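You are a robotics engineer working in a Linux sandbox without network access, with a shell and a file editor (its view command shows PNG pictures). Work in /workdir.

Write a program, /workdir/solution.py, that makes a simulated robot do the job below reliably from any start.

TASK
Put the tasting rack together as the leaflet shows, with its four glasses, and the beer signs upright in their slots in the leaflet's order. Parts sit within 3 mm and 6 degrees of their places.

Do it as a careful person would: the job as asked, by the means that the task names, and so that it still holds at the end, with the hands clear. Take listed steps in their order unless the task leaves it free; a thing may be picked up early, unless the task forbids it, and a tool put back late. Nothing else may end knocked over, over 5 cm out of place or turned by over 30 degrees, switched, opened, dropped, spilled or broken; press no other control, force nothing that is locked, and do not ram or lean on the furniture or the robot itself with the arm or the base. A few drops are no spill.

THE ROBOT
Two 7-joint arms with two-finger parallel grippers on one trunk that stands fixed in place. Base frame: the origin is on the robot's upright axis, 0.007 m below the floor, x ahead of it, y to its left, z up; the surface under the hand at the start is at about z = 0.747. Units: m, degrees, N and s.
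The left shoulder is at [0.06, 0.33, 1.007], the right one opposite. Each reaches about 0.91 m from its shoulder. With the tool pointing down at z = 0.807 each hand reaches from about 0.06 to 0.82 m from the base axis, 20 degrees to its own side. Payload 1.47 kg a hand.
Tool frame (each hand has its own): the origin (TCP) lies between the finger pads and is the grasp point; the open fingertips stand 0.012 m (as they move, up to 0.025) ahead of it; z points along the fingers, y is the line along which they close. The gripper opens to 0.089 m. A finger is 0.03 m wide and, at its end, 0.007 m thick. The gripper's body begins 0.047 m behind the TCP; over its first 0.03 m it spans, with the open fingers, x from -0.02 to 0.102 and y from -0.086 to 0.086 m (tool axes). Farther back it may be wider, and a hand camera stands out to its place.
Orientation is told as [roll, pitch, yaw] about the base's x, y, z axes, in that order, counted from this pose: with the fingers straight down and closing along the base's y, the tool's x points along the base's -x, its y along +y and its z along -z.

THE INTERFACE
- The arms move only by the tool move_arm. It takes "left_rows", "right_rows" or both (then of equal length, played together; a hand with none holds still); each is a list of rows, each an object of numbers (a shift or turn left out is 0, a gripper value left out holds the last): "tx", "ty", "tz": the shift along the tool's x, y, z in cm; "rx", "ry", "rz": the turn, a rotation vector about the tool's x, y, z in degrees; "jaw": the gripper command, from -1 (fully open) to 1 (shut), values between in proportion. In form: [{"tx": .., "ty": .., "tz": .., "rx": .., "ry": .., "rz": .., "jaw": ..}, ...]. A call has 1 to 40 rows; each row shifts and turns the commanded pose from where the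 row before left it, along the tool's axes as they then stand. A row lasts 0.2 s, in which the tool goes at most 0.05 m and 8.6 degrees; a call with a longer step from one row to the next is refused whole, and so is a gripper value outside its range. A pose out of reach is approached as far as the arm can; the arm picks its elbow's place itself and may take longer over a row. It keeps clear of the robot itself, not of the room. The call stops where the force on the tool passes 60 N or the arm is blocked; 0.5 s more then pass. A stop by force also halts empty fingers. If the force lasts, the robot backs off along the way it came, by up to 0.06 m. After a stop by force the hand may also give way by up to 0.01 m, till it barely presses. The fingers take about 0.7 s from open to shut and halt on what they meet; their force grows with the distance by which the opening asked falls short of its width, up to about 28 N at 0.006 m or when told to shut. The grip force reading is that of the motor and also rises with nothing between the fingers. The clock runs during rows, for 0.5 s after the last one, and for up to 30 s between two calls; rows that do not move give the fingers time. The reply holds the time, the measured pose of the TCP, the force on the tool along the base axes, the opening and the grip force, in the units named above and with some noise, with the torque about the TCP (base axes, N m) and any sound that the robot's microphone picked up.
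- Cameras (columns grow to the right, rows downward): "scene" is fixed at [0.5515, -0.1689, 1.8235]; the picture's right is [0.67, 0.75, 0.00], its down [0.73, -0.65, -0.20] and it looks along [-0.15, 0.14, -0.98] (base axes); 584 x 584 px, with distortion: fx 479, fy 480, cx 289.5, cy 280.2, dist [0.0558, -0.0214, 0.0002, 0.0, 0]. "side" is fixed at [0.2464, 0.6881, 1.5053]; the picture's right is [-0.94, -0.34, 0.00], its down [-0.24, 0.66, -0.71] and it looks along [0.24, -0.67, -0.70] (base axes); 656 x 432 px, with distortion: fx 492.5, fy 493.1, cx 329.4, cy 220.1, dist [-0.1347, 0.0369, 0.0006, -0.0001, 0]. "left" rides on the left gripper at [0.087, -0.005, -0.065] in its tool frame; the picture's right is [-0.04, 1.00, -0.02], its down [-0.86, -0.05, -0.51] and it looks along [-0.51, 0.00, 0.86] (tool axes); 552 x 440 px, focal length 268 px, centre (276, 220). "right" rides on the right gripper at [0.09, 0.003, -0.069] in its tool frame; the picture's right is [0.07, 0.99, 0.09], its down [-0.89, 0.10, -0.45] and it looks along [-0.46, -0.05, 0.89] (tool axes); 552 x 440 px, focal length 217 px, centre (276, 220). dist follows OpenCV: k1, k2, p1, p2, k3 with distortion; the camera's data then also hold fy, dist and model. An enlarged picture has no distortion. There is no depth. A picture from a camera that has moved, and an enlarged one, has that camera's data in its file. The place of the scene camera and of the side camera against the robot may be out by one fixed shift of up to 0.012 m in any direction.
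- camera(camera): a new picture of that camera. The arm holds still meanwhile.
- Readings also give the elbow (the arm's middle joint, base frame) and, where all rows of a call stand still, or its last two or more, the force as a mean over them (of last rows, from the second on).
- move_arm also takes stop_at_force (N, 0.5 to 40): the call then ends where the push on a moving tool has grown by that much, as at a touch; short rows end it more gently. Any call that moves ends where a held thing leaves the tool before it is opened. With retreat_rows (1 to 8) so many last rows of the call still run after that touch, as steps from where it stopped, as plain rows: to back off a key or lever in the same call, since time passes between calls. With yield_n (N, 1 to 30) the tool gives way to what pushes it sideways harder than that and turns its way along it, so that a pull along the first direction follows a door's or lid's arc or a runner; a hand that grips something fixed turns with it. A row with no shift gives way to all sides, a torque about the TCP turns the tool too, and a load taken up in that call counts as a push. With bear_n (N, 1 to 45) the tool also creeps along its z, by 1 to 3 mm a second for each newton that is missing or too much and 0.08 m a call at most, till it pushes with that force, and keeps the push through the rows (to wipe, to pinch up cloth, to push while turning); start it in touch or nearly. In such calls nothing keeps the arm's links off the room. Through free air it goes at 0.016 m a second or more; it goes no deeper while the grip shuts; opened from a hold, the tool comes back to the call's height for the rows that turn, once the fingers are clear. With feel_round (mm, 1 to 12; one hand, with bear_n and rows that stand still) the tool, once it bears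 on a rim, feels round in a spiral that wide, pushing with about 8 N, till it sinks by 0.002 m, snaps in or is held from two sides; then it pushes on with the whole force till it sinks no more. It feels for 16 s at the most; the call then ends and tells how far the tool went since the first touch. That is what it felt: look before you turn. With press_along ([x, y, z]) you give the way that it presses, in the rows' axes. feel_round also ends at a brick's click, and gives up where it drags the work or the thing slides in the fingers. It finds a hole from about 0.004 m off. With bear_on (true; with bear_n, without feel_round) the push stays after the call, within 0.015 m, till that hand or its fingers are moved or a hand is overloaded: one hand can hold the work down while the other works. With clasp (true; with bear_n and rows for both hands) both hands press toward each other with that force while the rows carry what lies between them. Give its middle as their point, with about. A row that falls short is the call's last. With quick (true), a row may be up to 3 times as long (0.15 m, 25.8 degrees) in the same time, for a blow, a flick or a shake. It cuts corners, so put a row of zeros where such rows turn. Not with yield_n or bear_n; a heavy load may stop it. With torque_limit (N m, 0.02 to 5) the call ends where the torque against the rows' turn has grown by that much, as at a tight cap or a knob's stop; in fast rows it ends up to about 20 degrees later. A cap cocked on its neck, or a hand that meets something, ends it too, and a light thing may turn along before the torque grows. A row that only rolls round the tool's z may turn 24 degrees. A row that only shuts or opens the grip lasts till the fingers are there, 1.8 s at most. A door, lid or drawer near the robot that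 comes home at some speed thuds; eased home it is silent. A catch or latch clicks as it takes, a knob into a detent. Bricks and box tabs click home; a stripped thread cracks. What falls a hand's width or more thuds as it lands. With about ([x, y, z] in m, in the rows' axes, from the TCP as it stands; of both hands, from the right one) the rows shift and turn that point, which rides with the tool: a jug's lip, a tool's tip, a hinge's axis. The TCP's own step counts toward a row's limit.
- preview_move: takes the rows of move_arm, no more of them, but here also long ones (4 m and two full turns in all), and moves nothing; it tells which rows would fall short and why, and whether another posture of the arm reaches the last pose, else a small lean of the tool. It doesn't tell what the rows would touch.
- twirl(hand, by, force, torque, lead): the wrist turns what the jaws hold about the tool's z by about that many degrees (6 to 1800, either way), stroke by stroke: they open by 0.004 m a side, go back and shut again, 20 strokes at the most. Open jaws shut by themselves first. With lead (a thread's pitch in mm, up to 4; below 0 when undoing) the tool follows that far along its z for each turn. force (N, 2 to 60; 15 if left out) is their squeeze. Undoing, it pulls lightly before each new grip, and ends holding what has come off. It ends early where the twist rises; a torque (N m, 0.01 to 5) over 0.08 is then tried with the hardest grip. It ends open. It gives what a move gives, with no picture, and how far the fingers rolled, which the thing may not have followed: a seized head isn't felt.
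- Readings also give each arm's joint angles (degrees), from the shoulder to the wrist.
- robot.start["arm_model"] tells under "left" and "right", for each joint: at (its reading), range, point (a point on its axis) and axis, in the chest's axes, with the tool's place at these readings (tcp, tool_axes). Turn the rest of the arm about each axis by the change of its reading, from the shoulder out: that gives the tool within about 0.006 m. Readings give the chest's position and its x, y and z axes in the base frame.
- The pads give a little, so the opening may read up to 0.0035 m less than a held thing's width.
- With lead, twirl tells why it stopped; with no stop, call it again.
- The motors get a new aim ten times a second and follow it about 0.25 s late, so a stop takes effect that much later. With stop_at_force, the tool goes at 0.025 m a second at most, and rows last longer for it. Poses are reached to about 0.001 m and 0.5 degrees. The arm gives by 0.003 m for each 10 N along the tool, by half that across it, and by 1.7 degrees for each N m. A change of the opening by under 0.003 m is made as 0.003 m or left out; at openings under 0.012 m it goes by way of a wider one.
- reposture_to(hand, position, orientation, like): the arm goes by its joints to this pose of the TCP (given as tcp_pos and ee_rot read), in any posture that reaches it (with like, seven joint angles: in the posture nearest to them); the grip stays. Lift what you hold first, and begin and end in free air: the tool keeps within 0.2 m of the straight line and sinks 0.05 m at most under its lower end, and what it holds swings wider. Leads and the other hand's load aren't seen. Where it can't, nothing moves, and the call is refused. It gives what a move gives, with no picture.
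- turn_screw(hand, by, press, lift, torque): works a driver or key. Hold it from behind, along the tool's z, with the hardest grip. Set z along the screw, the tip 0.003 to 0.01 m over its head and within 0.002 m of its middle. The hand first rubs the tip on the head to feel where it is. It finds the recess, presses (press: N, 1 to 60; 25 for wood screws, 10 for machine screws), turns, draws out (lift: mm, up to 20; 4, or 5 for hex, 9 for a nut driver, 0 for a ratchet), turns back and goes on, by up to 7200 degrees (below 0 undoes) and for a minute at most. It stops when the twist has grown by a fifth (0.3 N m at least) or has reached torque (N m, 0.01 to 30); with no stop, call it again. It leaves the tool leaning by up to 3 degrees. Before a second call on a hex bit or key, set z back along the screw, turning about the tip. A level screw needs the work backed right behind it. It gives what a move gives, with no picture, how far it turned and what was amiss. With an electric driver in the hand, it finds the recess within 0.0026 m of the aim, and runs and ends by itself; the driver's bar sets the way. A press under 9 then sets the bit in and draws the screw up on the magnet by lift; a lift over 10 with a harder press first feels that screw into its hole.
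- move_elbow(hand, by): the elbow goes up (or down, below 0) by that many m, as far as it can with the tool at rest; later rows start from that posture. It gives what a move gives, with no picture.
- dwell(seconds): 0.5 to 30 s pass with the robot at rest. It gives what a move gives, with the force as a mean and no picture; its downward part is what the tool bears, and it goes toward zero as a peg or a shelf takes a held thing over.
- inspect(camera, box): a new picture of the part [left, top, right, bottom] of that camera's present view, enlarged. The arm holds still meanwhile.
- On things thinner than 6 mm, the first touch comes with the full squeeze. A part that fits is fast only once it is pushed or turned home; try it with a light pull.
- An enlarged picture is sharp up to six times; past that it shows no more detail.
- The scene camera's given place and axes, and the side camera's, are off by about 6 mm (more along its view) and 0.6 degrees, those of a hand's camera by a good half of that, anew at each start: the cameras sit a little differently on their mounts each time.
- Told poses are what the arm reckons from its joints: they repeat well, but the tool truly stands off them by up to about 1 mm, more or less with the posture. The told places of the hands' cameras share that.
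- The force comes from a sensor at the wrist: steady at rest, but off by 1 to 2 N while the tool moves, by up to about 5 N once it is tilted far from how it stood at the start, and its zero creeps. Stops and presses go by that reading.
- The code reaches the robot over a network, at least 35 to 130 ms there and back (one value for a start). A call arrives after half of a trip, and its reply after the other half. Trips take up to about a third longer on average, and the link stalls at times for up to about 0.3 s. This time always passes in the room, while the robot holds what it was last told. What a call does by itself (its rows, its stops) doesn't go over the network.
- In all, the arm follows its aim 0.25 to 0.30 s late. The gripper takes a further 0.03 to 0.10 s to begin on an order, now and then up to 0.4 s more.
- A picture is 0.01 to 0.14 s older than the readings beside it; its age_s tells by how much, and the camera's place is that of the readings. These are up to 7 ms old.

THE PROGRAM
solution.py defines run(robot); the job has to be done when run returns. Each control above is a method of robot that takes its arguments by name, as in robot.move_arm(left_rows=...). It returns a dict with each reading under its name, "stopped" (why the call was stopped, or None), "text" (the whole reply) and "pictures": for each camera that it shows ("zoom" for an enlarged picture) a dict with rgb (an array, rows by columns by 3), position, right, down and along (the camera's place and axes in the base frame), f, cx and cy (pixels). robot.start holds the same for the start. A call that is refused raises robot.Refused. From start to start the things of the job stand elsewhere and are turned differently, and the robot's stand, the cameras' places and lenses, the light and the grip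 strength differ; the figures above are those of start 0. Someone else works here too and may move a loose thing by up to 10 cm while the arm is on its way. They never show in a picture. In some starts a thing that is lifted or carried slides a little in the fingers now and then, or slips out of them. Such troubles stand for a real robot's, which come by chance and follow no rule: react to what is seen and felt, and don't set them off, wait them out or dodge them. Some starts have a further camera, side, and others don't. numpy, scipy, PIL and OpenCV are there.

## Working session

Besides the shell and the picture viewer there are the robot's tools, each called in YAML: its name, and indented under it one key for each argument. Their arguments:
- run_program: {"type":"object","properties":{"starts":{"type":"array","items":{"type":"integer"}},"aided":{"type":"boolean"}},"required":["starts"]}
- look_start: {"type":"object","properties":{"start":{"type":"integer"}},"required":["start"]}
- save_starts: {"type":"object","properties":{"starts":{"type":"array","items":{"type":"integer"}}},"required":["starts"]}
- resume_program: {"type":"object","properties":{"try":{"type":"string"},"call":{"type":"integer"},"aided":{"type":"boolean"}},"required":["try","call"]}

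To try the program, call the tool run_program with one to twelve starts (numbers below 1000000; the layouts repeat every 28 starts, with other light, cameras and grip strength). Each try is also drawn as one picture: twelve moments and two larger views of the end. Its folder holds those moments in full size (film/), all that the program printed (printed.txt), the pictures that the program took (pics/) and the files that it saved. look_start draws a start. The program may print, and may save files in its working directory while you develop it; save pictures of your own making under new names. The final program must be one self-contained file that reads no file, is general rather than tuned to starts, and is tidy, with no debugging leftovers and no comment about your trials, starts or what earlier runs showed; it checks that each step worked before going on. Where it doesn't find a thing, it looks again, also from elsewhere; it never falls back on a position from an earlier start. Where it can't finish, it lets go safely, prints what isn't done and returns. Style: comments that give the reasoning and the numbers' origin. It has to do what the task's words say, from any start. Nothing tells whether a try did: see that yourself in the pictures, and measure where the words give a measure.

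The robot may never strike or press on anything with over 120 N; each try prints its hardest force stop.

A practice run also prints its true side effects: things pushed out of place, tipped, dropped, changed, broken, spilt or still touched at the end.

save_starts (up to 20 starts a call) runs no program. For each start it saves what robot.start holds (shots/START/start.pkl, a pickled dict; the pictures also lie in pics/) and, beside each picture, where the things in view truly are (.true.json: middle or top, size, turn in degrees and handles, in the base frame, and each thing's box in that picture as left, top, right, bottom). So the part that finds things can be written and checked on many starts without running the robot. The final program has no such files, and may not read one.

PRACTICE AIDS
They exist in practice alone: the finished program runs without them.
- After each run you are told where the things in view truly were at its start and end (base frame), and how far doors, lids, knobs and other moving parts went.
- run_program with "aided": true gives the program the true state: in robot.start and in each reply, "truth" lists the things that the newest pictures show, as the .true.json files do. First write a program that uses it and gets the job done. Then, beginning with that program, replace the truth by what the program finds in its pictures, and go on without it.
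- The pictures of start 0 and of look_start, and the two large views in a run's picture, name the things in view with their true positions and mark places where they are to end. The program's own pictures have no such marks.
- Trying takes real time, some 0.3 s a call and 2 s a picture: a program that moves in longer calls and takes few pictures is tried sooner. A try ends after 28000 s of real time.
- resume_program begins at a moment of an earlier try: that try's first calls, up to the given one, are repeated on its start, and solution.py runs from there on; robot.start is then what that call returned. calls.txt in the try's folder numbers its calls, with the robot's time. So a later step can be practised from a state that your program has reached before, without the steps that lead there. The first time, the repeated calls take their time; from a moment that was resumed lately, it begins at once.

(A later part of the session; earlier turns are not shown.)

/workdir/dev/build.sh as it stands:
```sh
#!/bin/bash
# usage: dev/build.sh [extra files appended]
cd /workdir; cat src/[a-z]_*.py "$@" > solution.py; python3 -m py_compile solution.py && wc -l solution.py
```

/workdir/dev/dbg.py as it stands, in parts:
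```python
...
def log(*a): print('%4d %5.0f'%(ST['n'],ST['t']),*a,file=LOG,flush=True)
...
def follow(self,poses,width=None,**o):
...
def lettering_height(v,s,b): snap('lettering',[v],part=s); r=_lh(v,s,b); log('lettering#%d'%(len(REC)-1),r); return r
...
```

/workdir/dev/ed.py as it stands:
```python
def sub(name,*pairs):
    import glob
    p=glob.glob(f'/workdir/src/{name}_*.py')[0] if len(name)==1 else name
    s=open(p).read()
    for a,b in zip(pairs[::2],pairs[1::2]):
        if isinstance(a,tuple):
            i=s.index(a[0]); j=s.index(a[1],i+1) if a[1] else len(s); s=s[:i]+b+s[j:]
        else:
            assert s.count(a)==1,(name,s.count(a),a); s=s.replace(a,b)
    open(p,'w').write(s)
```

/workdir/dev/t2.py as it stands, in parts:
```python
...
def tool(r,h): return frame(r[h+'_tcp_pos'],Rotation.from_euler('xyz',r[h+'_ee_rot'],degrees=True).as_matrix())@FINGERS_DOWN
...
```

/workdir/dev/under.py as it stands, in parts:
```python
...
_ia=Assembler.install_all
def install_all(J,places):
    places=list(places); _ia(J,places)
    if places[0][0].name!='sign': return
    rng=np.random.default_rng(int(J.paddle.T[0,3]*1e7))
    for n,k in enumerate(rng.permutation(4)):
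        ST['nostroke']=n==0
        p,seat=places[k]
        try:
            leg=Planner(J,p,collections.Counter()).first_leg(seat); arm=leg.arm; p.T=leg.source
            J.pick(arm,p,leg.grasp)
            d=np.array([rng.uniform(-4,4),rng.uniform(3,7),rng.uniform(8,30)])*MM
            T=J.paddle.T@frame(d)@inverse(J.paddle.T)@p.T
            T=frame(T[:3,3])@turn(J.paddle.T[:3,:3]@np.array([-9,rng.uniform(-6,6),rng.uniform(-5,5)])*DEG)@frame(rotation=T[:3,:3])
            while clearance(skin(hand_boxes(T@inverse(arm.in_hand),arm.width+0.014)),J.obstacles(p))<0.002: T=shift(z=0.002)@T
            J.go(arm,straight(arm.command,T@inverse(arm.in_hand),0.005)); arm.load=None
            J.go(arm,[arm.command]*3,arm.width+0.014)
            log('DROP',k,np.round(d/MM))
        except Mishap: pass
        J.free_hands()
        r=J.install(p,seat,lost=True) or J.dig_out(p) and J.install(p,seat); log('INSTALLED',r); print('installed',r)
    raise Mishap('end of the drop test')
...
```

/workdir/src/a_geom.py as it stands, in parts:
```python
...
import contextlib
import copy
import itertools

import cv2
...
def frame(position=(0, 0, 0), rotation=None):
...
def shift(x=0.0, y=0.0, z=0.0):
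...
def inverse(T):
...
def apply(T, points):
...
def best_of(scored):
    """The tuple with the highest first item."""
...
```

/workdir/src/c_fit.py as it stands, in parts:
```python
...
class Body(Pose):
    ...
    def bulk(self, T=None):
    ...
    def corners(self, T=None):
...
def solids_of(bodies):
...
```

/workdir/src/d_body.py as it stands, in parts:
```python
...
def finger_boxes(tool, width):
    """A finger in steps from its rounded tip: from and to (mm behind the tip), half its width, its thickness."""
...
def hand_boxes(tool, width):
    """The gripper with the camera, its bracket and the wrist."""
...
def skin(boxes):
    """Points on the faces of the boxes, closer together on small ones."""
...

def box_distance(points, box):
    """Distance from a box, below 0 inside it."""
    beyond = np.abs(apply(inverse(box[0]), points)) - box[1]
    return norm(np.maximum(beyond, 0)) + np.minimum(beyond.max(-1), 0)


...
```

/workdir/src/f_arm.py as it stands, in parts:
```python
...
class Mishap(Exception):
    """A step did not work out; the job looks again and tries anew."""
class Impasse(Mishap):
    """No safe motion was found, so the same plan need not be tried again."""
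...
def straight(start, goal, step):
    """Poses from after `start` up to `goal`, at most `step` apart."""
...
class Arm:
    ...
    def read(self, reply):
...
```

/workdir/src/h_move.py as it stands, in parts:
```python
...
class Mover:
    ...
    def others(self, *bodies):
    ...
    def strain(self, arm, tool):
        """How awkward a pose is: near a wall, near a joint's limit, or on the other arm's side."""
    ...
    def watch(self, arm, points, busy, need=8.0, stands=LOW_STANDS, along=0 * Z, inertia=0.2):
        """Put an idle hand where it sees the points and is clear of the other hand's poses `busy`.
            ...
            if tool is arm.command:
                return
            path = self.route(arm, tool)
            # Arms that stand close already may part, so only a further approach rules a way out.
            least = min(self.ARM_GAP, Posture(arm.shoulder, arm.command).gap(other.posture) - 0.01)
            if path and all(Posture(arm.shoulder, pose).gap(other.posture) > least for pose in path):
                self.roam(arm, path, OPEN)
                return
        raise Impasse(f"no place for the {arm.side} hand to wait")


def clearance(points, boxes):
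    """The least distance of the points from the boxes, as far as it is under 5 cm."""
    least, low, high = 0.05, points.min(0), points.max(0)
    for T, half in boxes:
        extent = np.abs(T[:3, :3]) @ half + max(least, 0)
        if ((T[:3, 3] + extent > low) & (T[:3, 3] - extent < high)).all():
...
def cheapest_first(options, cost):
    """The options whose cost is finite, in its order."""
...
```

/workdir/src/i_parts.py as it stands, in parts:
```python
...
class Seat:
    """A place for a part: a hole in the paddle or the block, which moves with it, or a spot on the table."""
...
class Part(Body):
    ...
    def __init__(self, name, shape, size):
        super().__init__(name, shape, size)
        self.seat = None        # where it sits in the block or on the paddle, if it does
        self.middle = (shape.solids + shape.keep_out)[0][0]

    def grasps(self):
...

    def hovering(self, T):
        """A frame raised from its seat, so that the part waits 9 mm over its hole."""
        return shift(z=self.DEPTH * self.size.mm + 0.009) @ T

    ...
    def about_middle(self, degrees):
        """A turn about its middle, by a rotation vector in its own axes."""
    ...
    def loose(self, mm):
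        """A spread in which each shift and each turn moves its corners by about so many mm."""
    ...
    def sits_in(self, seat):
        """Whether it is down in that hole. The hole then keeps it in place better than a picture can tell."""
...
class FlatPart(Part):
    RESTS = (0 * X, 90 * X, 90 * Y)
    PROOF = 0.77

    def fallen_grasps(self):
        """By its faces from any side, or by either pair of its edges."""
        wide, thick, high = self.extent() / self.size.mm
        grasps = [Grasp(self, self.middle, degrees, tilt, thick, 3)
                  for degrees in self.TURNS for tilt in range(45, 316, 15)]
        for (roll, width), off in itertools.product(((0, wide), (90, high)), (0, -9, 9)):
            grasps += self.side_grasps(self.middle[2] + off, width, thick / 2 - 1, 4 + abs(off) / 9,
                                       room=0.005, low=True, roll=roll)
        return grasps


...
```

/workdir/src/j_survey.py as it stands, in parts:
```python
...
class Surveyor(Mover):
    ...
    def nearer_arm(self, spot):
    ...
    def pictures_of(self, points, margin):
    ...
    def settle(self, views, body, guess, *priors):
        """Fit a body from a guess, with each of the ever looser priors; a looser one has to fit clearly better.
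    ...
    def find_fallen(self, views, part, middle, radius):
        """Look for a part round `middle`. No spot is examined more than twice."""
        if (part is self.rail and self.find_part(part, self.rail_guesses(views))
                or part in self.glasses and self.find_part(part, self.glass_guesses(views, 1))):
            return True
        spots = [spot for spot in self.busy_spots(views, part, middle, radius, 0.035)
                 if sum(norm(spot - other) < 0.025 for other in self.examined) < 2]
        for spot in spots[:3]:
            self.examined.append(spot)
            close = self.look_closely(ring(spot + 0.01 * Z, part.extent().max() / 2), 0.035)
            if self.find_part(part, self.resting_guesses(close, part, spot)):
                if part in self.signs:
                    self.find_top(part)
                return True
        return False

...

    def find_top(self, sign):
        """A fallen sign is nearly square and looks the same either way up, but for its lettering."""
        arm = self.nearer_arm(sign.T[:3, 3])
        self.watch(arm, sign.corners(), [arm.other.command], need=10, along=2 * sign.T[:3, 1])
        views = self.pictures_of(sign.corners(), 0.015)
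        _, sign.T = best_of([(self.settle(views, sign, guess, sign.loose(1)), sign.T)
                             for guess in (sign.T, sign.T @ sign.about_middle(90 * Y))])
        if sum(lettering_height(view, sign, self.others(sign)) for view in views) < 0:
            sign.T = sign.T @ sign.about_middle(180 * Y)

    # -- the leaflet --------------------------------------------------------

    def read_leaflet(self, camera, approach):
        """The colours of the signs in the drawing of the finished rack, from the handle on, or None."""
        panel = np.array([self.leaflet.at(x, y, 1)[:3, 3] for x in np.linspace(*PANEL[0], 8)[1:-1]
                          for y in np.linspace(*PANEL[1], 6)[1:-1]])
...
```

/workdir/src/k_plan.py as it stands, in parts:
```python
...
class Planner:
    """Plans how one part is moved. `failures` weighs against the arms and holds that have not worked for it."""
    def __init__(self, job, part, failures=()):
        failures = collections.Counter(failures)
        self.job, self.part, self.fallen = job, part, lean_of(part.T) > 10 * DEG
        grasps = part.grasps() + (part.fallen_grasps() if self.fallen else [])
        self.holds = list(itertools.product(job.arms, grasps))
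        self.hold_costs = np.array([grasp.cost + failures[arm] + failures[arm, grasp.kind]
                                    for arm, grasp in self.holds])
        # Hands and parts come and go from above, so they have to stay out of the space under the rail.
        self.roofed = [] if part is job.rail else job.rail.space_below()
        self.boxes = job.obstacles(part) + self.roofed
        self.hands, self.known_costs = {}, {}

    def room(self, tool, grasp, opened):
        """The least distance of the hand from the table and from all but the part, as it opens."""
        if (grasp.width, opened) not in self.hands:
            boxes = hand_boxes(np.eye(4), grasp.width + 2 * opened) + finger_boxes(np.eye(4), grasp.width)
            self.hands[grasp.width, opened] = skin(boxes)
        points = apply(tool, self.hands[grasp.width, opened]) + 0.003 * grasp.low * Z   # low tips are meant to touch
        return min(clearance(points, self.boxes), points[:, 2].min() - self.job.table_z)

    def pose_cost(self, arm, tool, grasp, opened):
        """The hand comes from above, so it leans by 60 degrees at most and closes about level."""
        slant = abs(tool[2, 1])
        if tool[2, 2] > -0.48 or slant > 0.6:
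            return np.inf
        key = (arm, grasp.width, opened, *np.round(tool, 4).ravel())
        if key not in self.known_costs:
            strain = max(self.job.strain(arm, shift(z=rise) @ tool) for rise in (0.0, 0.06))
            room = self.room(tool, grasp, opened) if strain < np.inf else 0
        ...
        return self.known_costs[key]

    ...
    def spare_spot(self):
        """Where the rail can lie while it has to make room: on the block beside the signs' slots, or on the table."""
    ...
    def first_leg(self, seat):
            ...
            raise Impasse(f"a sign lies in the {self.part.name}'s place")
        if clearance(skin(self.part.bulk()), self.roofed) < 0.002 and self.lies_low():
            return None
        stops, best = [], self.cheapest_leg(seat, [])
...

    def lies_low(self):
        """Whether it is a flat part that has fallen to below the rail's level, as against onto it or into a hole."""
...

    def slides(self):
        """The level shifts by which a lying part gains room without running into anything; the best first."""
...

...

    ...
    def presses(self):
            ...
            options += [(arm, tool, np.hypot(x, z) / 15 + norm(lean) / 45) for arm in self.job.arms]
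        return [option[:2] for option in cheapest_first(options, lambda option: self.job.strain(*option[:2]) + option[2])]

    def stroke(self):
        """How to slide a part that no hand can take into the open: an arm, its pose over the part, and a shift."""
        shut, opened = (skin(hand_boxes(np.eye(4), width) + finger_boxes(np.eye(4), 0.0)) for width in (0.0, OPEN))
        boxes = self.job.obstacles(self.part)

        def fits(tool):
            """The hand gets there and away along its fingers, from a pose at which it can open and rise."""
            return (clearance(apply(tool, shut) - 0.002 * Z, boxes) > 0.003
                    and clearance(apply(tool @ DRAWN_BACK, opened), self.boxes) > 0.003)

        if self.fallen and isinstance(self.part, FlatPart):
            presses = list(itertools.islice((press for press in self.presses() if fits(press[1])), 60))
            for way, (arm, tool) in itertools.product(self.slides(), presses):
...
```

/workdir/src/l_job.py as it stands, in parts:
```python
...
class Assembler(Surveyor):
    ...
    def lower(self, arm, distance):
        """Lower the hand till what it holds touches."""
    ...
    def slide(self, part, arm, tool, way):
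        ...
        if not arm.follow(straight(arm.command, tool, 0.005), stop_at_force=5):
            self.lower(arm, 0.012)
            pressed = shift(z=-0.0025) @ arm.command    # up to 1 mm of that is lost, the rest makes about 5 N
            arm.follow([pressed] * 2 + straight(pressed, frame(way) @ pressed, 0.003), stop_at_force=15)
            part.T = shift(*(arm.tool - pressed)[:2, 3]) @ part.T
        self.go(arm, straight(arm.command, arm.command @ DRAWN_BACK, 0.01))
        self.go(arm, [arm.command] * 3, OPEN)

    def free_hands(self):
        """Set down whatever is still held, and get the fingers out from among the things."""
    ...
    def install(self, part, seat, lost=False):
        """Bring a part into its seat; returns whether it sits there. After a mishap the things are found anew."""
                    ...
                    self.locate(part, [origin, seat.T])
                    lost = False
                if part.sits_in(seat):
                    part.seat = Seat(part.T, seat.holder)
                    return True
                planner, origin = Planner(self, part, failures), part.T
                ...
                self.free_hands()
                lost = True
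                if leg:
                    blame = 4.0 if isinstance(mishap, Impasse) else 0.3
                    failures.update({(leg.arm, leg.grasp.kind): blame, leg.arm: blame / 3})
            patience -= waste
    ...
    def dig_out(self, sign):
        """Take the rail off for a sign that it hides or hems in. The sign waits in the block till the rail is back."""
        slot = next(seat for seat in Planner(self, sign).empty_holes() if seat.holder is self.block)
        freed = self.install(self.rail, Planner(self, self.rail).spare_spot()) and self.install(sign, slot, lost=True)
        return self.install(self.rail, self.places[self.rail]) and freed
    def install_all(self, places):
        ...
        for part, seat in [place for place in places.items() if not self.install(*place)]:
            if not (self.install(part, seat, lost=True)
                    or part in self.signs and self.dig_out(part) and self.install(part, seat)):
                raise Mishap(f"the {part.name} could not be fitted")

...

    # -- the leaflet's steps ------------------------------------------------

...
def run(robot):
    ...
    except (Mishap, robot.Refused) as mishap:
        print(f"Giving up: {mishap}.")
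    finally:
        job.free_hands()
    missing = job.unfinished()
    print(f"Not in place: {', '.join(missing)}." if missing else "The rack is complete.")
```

```bash
cd /workdir && cat src/b_shapes.py src/g_rig.py
```

```text
# ---------------------------------------------------------------------------
# The kit's shapes
# ---------------------------------------------------------------------------
# Proportions in mm for a kit whose rail is 340 mm long, measured in enlarged
# pictures. All parts of a kit share one size factor, which is found by looking.

SIZE_ABOUT = 0.98 * MM              # the kits differ from that by up to 8 percent
BOARD = (340.0, 113.1, 18.4)        # the paddle without its handle
HANDLE = (82.0, 35.0)
MORTISE = (13.6, 32.0)
MORTISE_X, RACK_Y = 150.4, 20.6     # the uprights' places on the board
SLOT = (48.8, 6.45)
SLOT_Y = -37.0
STATIONS = (102.0, 34.0, -34.0, -102.0)   # slots and glass holes, from the handle on
RAIL = (339.6, 59.7, 12.2)
RAIL_MORTISE = (13.6, 32.0)
HOLE_RADIUS = 24.9
UPRIGHT = (60.0, 12.3, 42.0)        # between its shoulders
TENON = (30.6, 13.0)                # width and length, the same at both ends
SIGN = (47.5, 5.2, 43.4)
SIGN_DEPTH = 9.3                    # how deep a sign stands in a slot
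GLASS = (20.2, 27.1, 94.6)          # radius at the foot and at the rim, height
GLASS_WALL = 2.1
BLOCK = (148.5, 202.4, 18.4)
STOCK = [(46.4, y, 90) for y in (-51.5, 51.5)] + [(-36.0, y, 0) for y in (-81, -27, 27, 81)]   # its slots
BEVEL = 1.2
SHEET = (448.0, 320.0)              # the leaflet, which has a size factor of its own
SHEET_LEAN = 60 * DEG
PANEL = ((-140.0, 85.0), (-5.0, 165.0))   # the part of the sheet in which the finished rack is drawn
DRAWING = [(-103, 57), (8, 33), (13, 40), (37, 34), (43, 38), (43, 46), (21, 50), (22, 58), (17, 61), (21, 73),
           (-90, 97), (-97, 84), (-93, 77), (-103, 62)]   # the outline of that drawing's wooden parts
DRAWN_SIGNS = np.linspace((-12, 51), (-78, 66), 4)        # the middles of its signs, from the handle on

TAPS = np.linspace(-0.4, 0.4, 5)    # where a piece of edge is sampled, along its length


class Shape:
    """A thing's form, in nominal mm. A box is its middle and its half size."""

    def __init__(self):
        self.lines, self.rings = [], []                 # its sharp edges
        self.solids = []                                # boxes that hide what is behind them
        self.keep_out = []                              # further boxes that a hand must not enter
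        self.patterned = []                             # boxes that show more edges than the shape has
        self._pieces = {}

    def line(self, a, b, normals, widths, bevel=0.0):
        """An edge between two faces, with their outward normals and their widths."""
        self.lines.append((np.array(a, float), np.array(b, float), np.array(normals, float), widths, bevel))

    def box(self, centre, size, bevel=0.0, without=None):
        """A solid box; the edges round the face whose normal is `without` are left out."""
        centre, half = np.array(centre, float), np.array(size) / 2
        self.solids.append((centre, half))
        for k in range(3):
            i, j = (k + 1) % 3, (k + 2) % 3
            for si, sj in itertools.product((-1, 1), repeat=2):
                normals = np.eye(3)[[i, j]] * [[si], [sj]]
                if without is not None and (normals @ without).max() > 0.5:
                    continue
                middle, along = centre + normals.sum(0) * half, np.eye(3)[k] * half
                self.line(middle - along, middle + along, normals, (size[j], size[i]), bevel)

    def pocket(self, x, y, size, depth):
        """The rim of a rectangular hole in the face z = 0."""
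        for k, side in itertools.product((0, 1), (-1, 1)):
            out, along = np.eye(3)[k] * side, np.eye(3)[1 - k] * size[1 - k] / 2
            middle = np.array([x, y, 0]) + out * size[k] / 2
            self.line(middle - along, middle + along, (Z, -out), (10.0, depth))

    def pieces(self, length, eye):
        """The edges cut into pieces: sample points, face normals, face widths, bevel, the edge's number."""
        if length not in self._pieces:
            parts = [cut_line(*line, length) for line in self.lines]
            parts += [cut_ring(*circle, length) for circle in self.rings]
            self._pieces[length] = joined(parts)
        return self._pieces[length]


def joined(parts):
    numbers = np.repeat(np.arange(len(parts)), [len(part[0]) for part in parts])
    return [np.concatenate(column) for column in zip(*parts)] + [numbers]


def cut_line(a, b, normals, widths, bevel, length):
    trim = unit(b - a) * max(bevel, 0.1 * length)       # corners are blurred or rounded
    a, b = a + trim, b - trim
    n = max(1, int(round(norm(b - a) / length)))
    t = (np.arange(n)[:, None] + 0.5 + TAPS) / n
    return (a + t[..., None] * (b - a), np.tile(normals, (n, 1, 1)),
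            np.tile(np.array(widths, float), (n, 1)), np.full(n, bevel))


def cut_ring(centre, radius, up, outward, widths, length):
    """A level circle between a flat face (normal `up` * z) and a wall (`outward` = 1 or -1)."""
    n = max(12, int(round(2 * np.pi * radius / length)))
    angle = (np.arange(n)[:, None] + TAPS) * 2 * np.pi / n
    radial = np.stack([np.cos(angle), np.sin(angle), 0 * angle], -1)
    normals = np.stack([np.tile(Z * up, (n, 1)), outward * radial[:, 2]], 1)
    return centre + radius * radial, normals, np.tile(np.array(widths, float), (n, 1)), np.zeros(n)


class GlassShape(Shape):
    """A see-through cone, origin under its foot. Its outline depends on the eye's place."""

    def __init__(self):
        super().__init__()
        foot, rim, height = GLASS
        self.keep_out = [(Z * height / 2, np.array([a * rim, b * rim, height / 2])) for a, b in ((1, 0.6), (0.6, 1))]
        self.patterned = self.keep_out
        # For rough searches it has 12 facets, whose upper and lower edges show from every side.
        for degrees in range(0, 360, 30):
            before, out, after, following = (turn(Z * (degrees + k) * DEG)[:3, 0] for k in (-15, 0, 15, 30))
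            self.line(out * foot, out * rim + Z * height, (before, after), (0, 0))
            for radius, z in ((foot, 0.0), (rim, height)):
                self.line(out * radius + Z * z, following * radius + Z * z, (Z, -Z), (0, 0))

    def pieces(self, length, eye):
        foot, rim, height = GLASS
        wide = (99.0, 99.0)
        parts = [cut_ring(Z * height, rim, 1, 1, wide, length),
                 cut_ring(Z * height, rim - GLASS_WALL, 1, -1, wide, length)]
        slope = (rim - foot) / height
        grazing = (foot + slope * eye[2]) / max(norm(eye[:2]), 1e-6)
        if grazing < 0.97:
            base = cut_ring(Z * 0.0, foot, -1, 1, wide, length)
            base[1][:, 1] = unit(base[1][:, 1] - slope * Z)
            parts.append(base)
            for side in (-1, 1):
                angle = np.arctan2(eye[1], eye[0]) + side * np.arccos(max(grazing, -1))
                out = np.array([np.cos(angle), np.sin(angle), 0])
                parts.append(cut_line(out * foot, out * rim + Z * height,
                                      np.array([unit(eye), -unit(eye)]), wide, 0.0, length))
        return joined(parts)


def paddle_shape():
    """Origin in the middle of the board's top, x toward the handle, the slots at -y."""
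    shape = Shape()
    shape.box((0, 0, -BOARD[2] / 2), BOARD)
    handle = np.array([(BOARD[0] + HANDLE[0]) / 2, 0, -BOARD[2] / 2]), np.array([*HANDLE, BOARD[2] + 2]) / 2
    shape.solids.append(handle)
    shape.patterned = [handle]
    for x in (-MORTISE_X, MORTISE_X):
        shape.pocket(x, RACK_Y, MORTISE, TENON[1])
    for x in STATIONS:
        shape.pocket(x, SLOT_Y, SLOT, SIGN_DEPTH)
    return shape


def rail_shape():
    """Origin in the middle of its top, x along it."""
    shape = Shape()
    shape.box((0, 0, -RAIL[2] / 2), RAIL)
    for x in (-MORTISE_X, MORTISE_X):
        shape.pocket(x, 0, RAIL_MORTISE, RAIL[2])
    shape.rings = [(X * x, HOLE_RADIUS, 1, -1, (10.0, RAIL[2])) for x in STATIONS]
    return shape


def upright_shape():
    """Origin between its lower shoulders, y through its thickness."""
    shape = Shape()
    tenon = (TENON[0], UPRIGHT[1], TENON[1])
    shape.box((0, 0, UPRIGHT[2] / 2), UPRIGHT, BEVEL)
    whole, shape.lines = shape.lines, []
    for a, b, *faces in whole:
        if a[0] == b[0]:
            shape.line(a, b, *faces)
        else:                                           # the tenons are flush with the faces
            shoulder = X * (UPRIGHT[0] - TENON[0]) / 2
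            shape.line(a, a + shoulder, *faces)
            shape.line(b - shoulder, b, *faces)
    shape.box((0, 0, UPRIGHT[2] + TENON[1] / 2), tenon, BEVEL, without=-Z)
    shape.box((0, 0, -TENON[1] / 2), tenon, BEVEL, without=Z)
    return shape


def sign_shape():
    """Origin where it leaves its slot, y through its thickness."""
    shape = Shape()
    shape.box((0, 0, SIGN[2] / 2 - SIGN_DEPTH), SIGN, BEVEL)
    shape.patterned = shape.solids
    return shape


def block_shape():
    """Origin in the middle of its top; the uprights stand at +x, the signs at -x."""
    shape = Shape()
    shape.box((0, 0, -BLOCK[2] / 2), BLOCK)
    for x, y, degrees in STOCK:
        shape.pocket(x, y, MORTISE if degrees else SLOT, SIGN_DEPTH)
    return shape


def leaflet_shape():
    """Origin in the middle of the sheet's lower edge, x to its right, y up it."""
    shape = Shape()
    shape.box((0, SHEET[1] / 2, -1), (*SHEET, 2))
    shape.patterned = shape.solids
    shape.keep_out = [(np.array([0, SHEET[1] / 2, -60]), np.array([SHEET[0] / 2 + 5, SHEET[1] / 2 + 5, 63]))]
    return shape


class Rig:
    """Both arms, and the cameras that every start has."""

    CAMERAS = ("left", "right", "scene")

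    def __init__(self, robot):
        self.robot = robot
        self.arms = {side: Arm(robot, side) for side in ("left", "right")}
        self.arms["left"].other, self.arms["right"].other = self.arms["right"], self.arms["left"]
        self.mounts = {camera: Error() for camera in self.CAMERAS}
        self.first = {camera: View(robot.start["pictures"][camera], self.mounts[camera], screens=self.screens(camera))
                      for camera in self.CAMERAS}
        self.brackets = {side: inverse(arm.tool) @ self.first[side].told for side, arm in self.arms.items()}

    def screens(self, camera):
        """The robot's parts that can block a camera's view; a hand's camera sits in front of its own arm."""
        boxes = []
        for side, arm in self.arms.items():
            boxes += finger_boxes(arm.tool, arm.width) + palm_boxes(arm.tool) if side == camera else arm.boxes()
        return boxes

    def sight(self, camera, tool=None):
        """A camera's geometry without a new picture: as it stands, or with its open hand at `tool`."""
        view = copy.copy(self.first[camera])
        view.wobble = Error()
        view.screens = self.screens(camera) if tool is None else finger_boxes(tool, OPEN) + palm_boxes(tool)
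        if camera in self.arms:
            view.told = (self.arms[camera].tool if tool is None else tool) @ self.brackets[camera]
        return view

    def picture(self, camera):
        picture = self.robot.camera(camera=camera)["pictures"][camera]
        return View(picture, self.mounts[camera], screens=self.screens(camera))

    def close_up(self, camera, points, margin=0.02):
        """A picture enlarged round these points, by the six times at most up to which it is sharp."""
        sight = self.sight(camera)
        pixels = sight.project(points[:, None] + margin * np.r_[np.eye(3), -np.eye(3)]).reshape(-1, 2)
        pixels = np.clip(pixels[pixels[:, 0] > -1e4], 0, sight.extent)
        if not len(pixels):
            return self.picture(camera)
        half = np.clip((np.ptp(pixels, axis=0) / sight.extent).max(), 1 / 6, 1) * sight.extent / 2
        middle = np.clip((pixels.min(0) + pixels.max(0)) / 2, half, sight.extent - half)
        box = np.rint(np.r_[middle - half, middle + half]).astype(int).tolist()
        picture = self.robot.inspect(camera=camera, box=box)["pictures"]["zoom"]
        return View(picture, self.mounts[camera], screens=sight.screens)


def in_sight(view, points, boxes=()):
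    """The share of the points that a camera has a free view of."""
    return (view.shows(view.project(points), 8) & ~hidden(points, view.T[:3, 3], [*view.screens, *boxes])).mean()
```

```bash
cd /workdir && for f in runs/03[45]_*/log.txt; do grep lettering $f | awk '{a[$1]=a[$1]" "sprintf("%.2f",$4)} END{for(k in a) printf "[%s ] ", a[k]; print ""}'; done; grep -h -A9 "STROKE [lr]" runs/035_start28[0-4]/log.txt | grep "stop_at_force\|STROKE" | cut -c1-190 | head -40
```

```text
[ -0.80 -1.79 ] [ -0.01 -0.00 -0.00 ] [ 1.61 0.35 ] [ 2.44 0.83 ] [ 0.30 0.70 ] 
[ 2.48 0.18 0.09 ] [ -1.53 -0.68 ] [ 1.71 0.99 ] 
[ -0.53 -2.54 ] [ 1.62 0.61 0.02 ] [ 0.00 -0.00 ] [ 0.51 1.73 ] [ -1.39 -1.81 ] [ 5.32 1.00 ] 
[ -4.22 -0.87 ] [ -0.98 -1.70 ] [ 0.92 2.15 ] [ -0.00 -0.27 -0.01 ] [ 1.88 1.34 ] [ 4.57 0.97 ] [ -0.54 -2.40 ] 
[ -0.79 -0.31 ] [ -0.11 -0.94 -0.06 ] [ 0.49 -0.54 0.04 ] [ -1.44 -0.36 ] [ 1.04 2.82 0.14 ] [ 1.43 0.60 ] [ 1.34 -0.03 ] [ -1.40 -0.44 ] [ 0.80 0.35 0.10 ] [ 2.39 0.59 ] [ 2.42 0.91 0.12 ] 
[ 0.05 0.00 0.06 ] [ 0.00 0.00 ] [ 0.07 0.02 0.03 ] [ -1.55 0.00 ] [ -1.87 -0.32 ] 
[ 1.59 0.70 ] [ -0.10 -1.73 ] [ -2.22 -0.18 ] [ 1.95 0.54 ] [ 2.25 0.76 ] 
[ -2.29 -0.60 -0.10 ] [ 0.32 -2.41 ] [ 0.74 2.06 ] [ 2.10 1.01 0.17 ] [ -2.09 -0.90 ] 
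 433   926 STROKE left axis [ 0.    0.57 -0.82] y [0.   0.82 0.57] way [ 25. -43.   0.]
 436   948     l 15 [0.483 0.107 0.791] e [-0.2  0.4  0.2] w0.0 F [ 1.  -1.4  0.9] M [0.15, 0.05, -0.09] spin 101 elb 31 edge 253 j3 15 j6 85 gap 123 {'stop_at_force': 5}  
 437   949     l 4 [0.484 0.107 0.785] e [ 0.   3.  -5.4] w0.0 F [ 0.8 -1.1  1.4] M [0.1, 0.04, -0.08] spin 101 elb 32 edge 252 j3 15 j6 85 gap 126 {'stop_at_force': 3} stopped in row 4 (lef
 438   954     l 19 [0.531 0.124 0.785] e [ 1.   1.6 -2.1] w0.0 F [-1.  -2.3  5.7] M [0.07, 0.16, -0.06] spin 99 elb 27 edge 206 j3 14 j6 92 gap 130 {'stop_at_force': 15}  
 537  1168 STROKE right axis [ 0.    0.57 -0.82] y [-0.   -0.82 -0.57] way [-25. -43.   0.]
 539  1180     r 15 [0.469 0.001 0.79 ] e [ 0.2 -0.   0.7] w0.0 F [-0.2 -1.2 -0.1] M [0.13, 0.0, -0.08] spin 239 elb 17 edge 216 j3 8 j6 80 gap 136 {'stop_at_force': 5}  
 540  1182     r 5 [0.469 0.001 0.786] e [ 0.3 -3.7 -6.1] w0.0 F [-0.1 -1.3  0.7] M [0.13, -0.03, -0.1] spin 239 elb 16 edge 217 j3 9 j6 79 gap 137 {'stop_at_force': 3} stopped in row 4 (rig
 541  1186     r 19 [ 0.507 -0.03   0.786] e [ 0.7 -1.7 -1.6] w0.0 F [-2.1  0.4  4.1] M [0.12, 0.03, -0.14] spin 241 elb 15 edge 206 j3 7 j6 84 gap 163 {'stop_at_force': 15}  
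 623  1363 STROKE left axis [ 0.  0. -1.] y [-1.  0.  0.] way [ -0. -50.   0.]
 626  1378     l 14 [0.49  0.057 0.792] e [ 0.5 -0.2  0.2] w0.0 F [ 2.4 -0.1  0.4] M [0.0, 0.36, 0.01] spin 203 elb 13 edge 312 j3 8 j6 39 gap 63 {'stop_at_force': 5}  
 627  1380     l 4 [0.491 0.057 0.787] e [ 0.4 -0.2 -7. ] w0.0 F [2.8 0.  0.5] M [-0.02, 0.39, 0.01] spin 203 elb 13 edge 311 j3 8 j6 38 gap 63 {'stop_at_force': 3} stopped in row 4 (left ha
 628  1384     l 19 [0.539 0.048 0.785] e [-1.  -0.   0.1] w0.0 F [ 2.  -0.2  0.2] M [0.03, 0.3, 0.01] spin 201 elb 15 edge 263 j3 8 j6 42 gap 56 {'stop_at_force': 15}  
 301   530 STROKE right axis [ 0.  0. -1.] y [-1.  0.  0.] way [ -0. -50.   0.]
 303   542     r 14 [ 0.499 -0.07   0.794] e [-0.3 -0.5  0.1] w0.0 F [ 0.5 -0.3  0.2] M [0.05, 0.08, 0.0] spin 151 elb -8 edge 265 j3 -5 j6 39 gap 73 {'stop_at_force': 5}  
 304   544     r 5 [ 0.5   -0.07   0.789] e [ 0.8 -0.3 -7. ] w0.0 F [ 0.8 -0.6  0.3] M [0.09, 0.1, 0.0] spin 151 elb -9 edge 268 j3 -5 j6 38 gap 72 {'stop_at_force': 3} stopped in row 4 (rig
 305   548     r 19 [ 0.548 -0.068  0.786] e [-1.7 -0.1  0.2] w0.0 F [ 0.4 -0.3 -0.1] M [0.04, 0.06, 0.01] spin 153 elb -10 edge 276 j3 -5 j6 42 gap 56 {'stop_at_force': 15}  
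 431   791 STROKE left axis [ 0.  0. -1.] y [-1.  0.  0.] way [ -0. -50.   0.]
 434   833     l 15 [0.499 0.039 0.821] e [  1.2   0.6 -16.4] w0.0 F [1.1 0.4 0.3] M [-0.11, 0.1, 0.01] spin 215 elb -9 edge 282 j3 -7 j6 44 gap 84 {'stop_at_force': 5} stopped in row 14 (le
 438   837 STROKE left axis [-0.26  0.   -0.97] y [-0. -1.  0.] way [ -0. -50.   0.]
 440   875     l 15 [0.493 0.033 0.811] e [-0.2 -0.6  0.4] w0.0 F [0.2 0.3 0.1] M [-0.05, 0.12, -0.02] spin 284 elb -13 edge 274 j3 -10 j6 34 gap 115 {'stop_at_force': 5}  
 441   876     l 5 [0.493 0.034 0.809] e [-2.   0.3 -9.4] w0.0 F [ 0.4  0.1 -0.4] M [-0.06, 0.11, -0.02] spin 284 elb -14 edge 275 j3 -9 j6 33 gap 116 {'stop_at_force': 3} stopped in row 4 (
 442   880     l 19 [0.543 0.034 0.806] e [-0.4  0.1  0.4] w0.0 F [ 0.1  0.3 -1.1] M [-0.08, 0.01, 0.0] spin 283 elb -17 edge 284 j3 -10 j6 38 gap 95 {'stop_at_force': 15}  
 475   950 STROKE left axis [ 0.  0. -1.] y [-1.  0.  0.] way [-30. -18.   0.]
 477   986     l 15 [0.511 0.041 0.813] e [ 0.7 -0.6 -4.4] w0.0 F [ 0.8  0.4 -0.2] M [-0.07, 0.11, 0.0] spin 214 elb 4 edge 271 j3 3 j6 44 gap 99 {'stop_at_force': 5} stopped in row 15 (left
 481   990 STROKE left axis [ 0.  0. -1.] y [0.87 0.5  0.  ] way [-25. -43.   0.]
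 483  1030     l 15 [0.511 0.042 0.82 ] e [ -0.3  -0.3 -11.6] w0.0 F [ 1.   0.6 -0.3] M [-0.09, 0.15, -0.01] spin 64 elb 33 edge 241 j3 22 j6 46 gap 100 {'stop_at_force': 5} stopped in row 1
```

```bash
cd /workdir && cat > /tmp/e1.py <<'EOF'
exec(open('dev/ed.py').read())
sub('a','import copy\nimport itertools','import copy\nimport functools\nimport itertools')
sub('d','def box_distance(points, box):','''@functools.lru_cache(maxsize=None)
def opening_hand(width, wider):
    """The boxes, and the points on them, that a hand fills in its own frame as it opens from one width to another."""
    boxes = hand_boxes(np.eye(4), wider) + finger_boxes(np.eye(4), width)
    return boxes, skin(boxes)


def box_distance(points, box):''')
sub('i','''        self.seat = None        # where it sits in the block or on the paddle, if it does
''','''        self.seat = None        # where it sits in the block or on the paddle, if it does
        self.evidence = np.inf  # that its frame is the right way up
''',
'''    def hovering(self, T):''','''    def lies_flat(self):
        return False

    def hovering(self, T):''',
'''    PROOF = 0.77

''','''    PROOF = 0.77

    def lies_flat(self):
        return abs(self.T[2, 1]) > 0.9

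''')
sub('k','''        self.hands, self.known_costs = {}, {}
''','''        self.surfaces = skin(solids_of(job.others(part, job.leaflet, job.block)))
        self.known_costs = {}

    def gap(self, tool, width, wider, boxes):
        """The least distance of an opening hand from the boxes.

        A sign is thin enough to pass between the hand's points, so the things' points are held against the hand, too.
        """
        hand, points = opening_hand(width, wider)
        least = clearance(apply(tool, points), boxes)
        return min(least, clearance(apply(inverse(tool), self.surfaces), hand)) if least > 0 else least
''',
('        if (grasp.width, opened) not in self.hands:','    def pose_cost'),
'''        tool = shift(z=0.003 * grasp.low) @ tool        # low tips are meant to touch
        widths = grasp.width, grasp.width + 2 * opened
        lowest = apply(tool, opening_hand(*widths)[1])[:, 2].min()
        return min(self.gap(tool, *widths, self.boxes), lowest - self.job.table_z)

''',
'''        if clearance(skin(self.part.bulk()), self.roofed) < 0.002 and self.lies_low():
''','''        if self.covered():
''',
('    def lies_low(self):','    def slides'),
'''    def covered(self):
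        """Whether it is a fallen flat part that would catch under the rail if lifted, as against leaning on that."""
        return (self.fallen and isinstance(self.part, FlatPart)
                and clearance(skin(self.part.bulk()), self.roofed) < (0.002 if self.part.lies_flat() else -0.003))

''',
'''        return [option[:2] for option in cheapest_first(options, lambda option: self.job.strain(*option[:2]) + option[2])]
''','''        options = cheapest_first(options, lambda option: self.job.strain(*option[:2]) + option[2])
        return [(arm, tool) for arm, tool, _ in options]
''',
'''        shut, opened = (skin(hand_boxes(np.eye(4), width) + finger_boxes(np.eye(4), 0.0)) for width in (0.0, OPEN))
''','',
'''            return (clearance(apply(tool, shut) - 0.002 * Z, boxes) > 0.003
                    and clearance(apply(tool @ DRAWN_BACK, opened), self.boxes) > 0.003)
''','''            return (self.gap(shift(z=-0.002) @ tool, 0.0, 0.0, boxes) > 0.003
                    and self.gap(tool @ DRAWN_BACK, 0.0, OPEN, self.boxes) > 0.003)
''',
'''        if self.fallen and isinstance(self.part, FlatPart):
            presses''','''        if self.part.lies_flat():
            presses''')
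sub('j','''                if part in self.signs:
                    self.find_top(part)
                return True''','''                part.evidence = 0.0 if part in self.signs else np.inf
                return True''',
('    def find_top(self, sign):','    # -- the leaflet'),
'''    def find_top(self, sign):
        """A fallen sign is nearly square and looks the same either way up, but for its lettering.

        What the pictures show of that adds up from look to look; a good picture adds about 2.
        """
        arm, before = self.nearer_arm(sign.T[:3, 3]), sign.T
        self.watch(arm, sign.corners(), [arm.other.command], need=10, along=2 * sign.T[:3, 1])
        views = self.pictures_of(sign.corners(), 0.015)
        _, sign.T = best_of([(self.settle(views, sign, guess, sign.loose(1)), sign.T)
                             for guess in (sign.T, sign.T @ sign.about_middle(90 * Y))])
        kept = sign.evidence * dot(sign.T[:3, 2], before[:3, 2])
        total = kept + sum(lettering_height(view, sign, self.others(sign)) for view in views)
        sign.T, sign.seat, sign.evidence = sign.T @ sign.about_middle(180 * Y * (total < 0)), None, abs(total)

''')
sub('h','''        raise Impasse(f"no place for the {arm.side} hand to wait")
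''','''        raise Impasse(f"no place for the {arm.side} hand to wait")

    def stand_back(self):
        """Park both hands on their own sides. The first may have to wait till the second is out of its way."""
        for arm in self.arms + self.arms[:1]:
            with contextlib.suppress(Mishap):
                self.watch(arm, arm.command[None, :3, 3], [arm.other.command], need=0.0, stands=(), inertia=-9.0)
''')
sub('l','''            self.lower(arm, 0.012)
            pressed = shift(z=-0.0025) @ arm.command    # up to 1 mm of that is lost, the rest makes about 5 N
            arm.follow([pressed] * 2 + straight(pressed, frame(way) @ pressed, 0.003), stop_at_force=15)
            part.T = shift(*(arm.tool - pressed)[:2, 3]) @ part.T
''','''            self.lower(arm, 0.012)
        if 0.0015 < tool[2, 3] - arm.tool[2, 3] < 0.0085:   # else the touch was on something other than the part
            pressed = shift(z=-0.0025) @ arm.command    # up to 1 mm of that is lost, the rest makes about 5 N
            arm.follow([pressed] * 2 + straight(pressed, frame(way) @ pressed, 0.003), stop_at_force=15)
            part.T = shift(*(arm.tool - pressed)[:2, 3]) @ part.T
''',
'''                    lost = False
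                if part.sits_in(seat):''','''                    lost = False
                if part.evidence < 1.5:
                    self.find_top(part)
                if part.sits_in(seat):''',
'''                lost = True
                if leg:
                    blame = 4.0 if isinstance(mishap, Impasse) else 0.3
''','''                lost, stuck = True, isinstance(mishap, Impasse)
                if stuck:
                    self.stand_back()
                if leg:                                 # one mishap with a hold may be chance, several are not
                    blame = 4.0 if stuck else 0.3 + failures[leg.arm, leg.grasp.kind]
''',
('        freed = self.install(self.rail','    def install_all'),
'''        if self.install(self.rail, Planner(self, self.rail).spare_spot()):
            self.install(sign, slot, lost=True)
        self.install_all([(self.rail, self.places[self.rail])])
        return self.install(sign, self.places[sign], lost=not sign.seat)

''',
'''            if not (self.install(part, seat, lost=True)
                    or part in self.signs and self.dig_out(part) and self.install(part, seat)):
''','''            if not (self.install(part, seat, lost=True) or part in self.signs and self.dig_out(part)):
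''',
'''        print(f"Giving up: {mishap}.")
    finally:
        job.free_hands()
''','''        print(f"Giving up: {mishap}.")
        job.free_hands()
        job.stand_back()
    finally:
        job.free_hands()
''')
sub('dev/under.py',"or J.dig_out(p) and J.install(p,seat); log","or J.dig_out(p); log")
EOF
python3 /tmp/e1.py && dev/build.sh && python3 dev/unused.py; awk 'length>120{print FILENAME": "FNR}' src/*.py; dev/build.sh dev/dbg.py dev/under.py
```

```text
2677 solution.py
unused ['run']
pieces {'eye'}
2817 solution.py
```

```bash
cd /workdir && cat > dev/flip.py <<'EOF'

# practice only: read the lettering of seated signs, then turn one over on purpose and see whether that is noticed
_ia=Assembler.install_all
def install_all(J,places):
    places=list(places); _ia(J,places)
    if places[0][0].name!='sign': return
    out=[]
    for p,seat in places:
        T=p.T; p.evidence=0.0; J.find_top(p); out.append(round(float(p.evidence*p.T[2,2]),2)); p.T=T; p.seat=Seat(T,J.paddle); p.evidence=np.inf
    print('seated',out); log('SEATED',out)
    p,seat=places[int(J.paddle.T[0,3]*1e7)%4]
    p.T=p.T@p.about_middle(180*Y); p.seat=None
    r=J.install(p,seat); print('flipped',r); log('FLIPPED',r)
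    p.evidence=0.1
    r=J.install(p,seat); print('back',r); log('BACK',r)
    raise Mishap('end of the flip test')
Assembler.install_all=install_all
EOF
dev/build.sh dev/dbg.py dev/flip.py
```

```text
2801 solution.py
```

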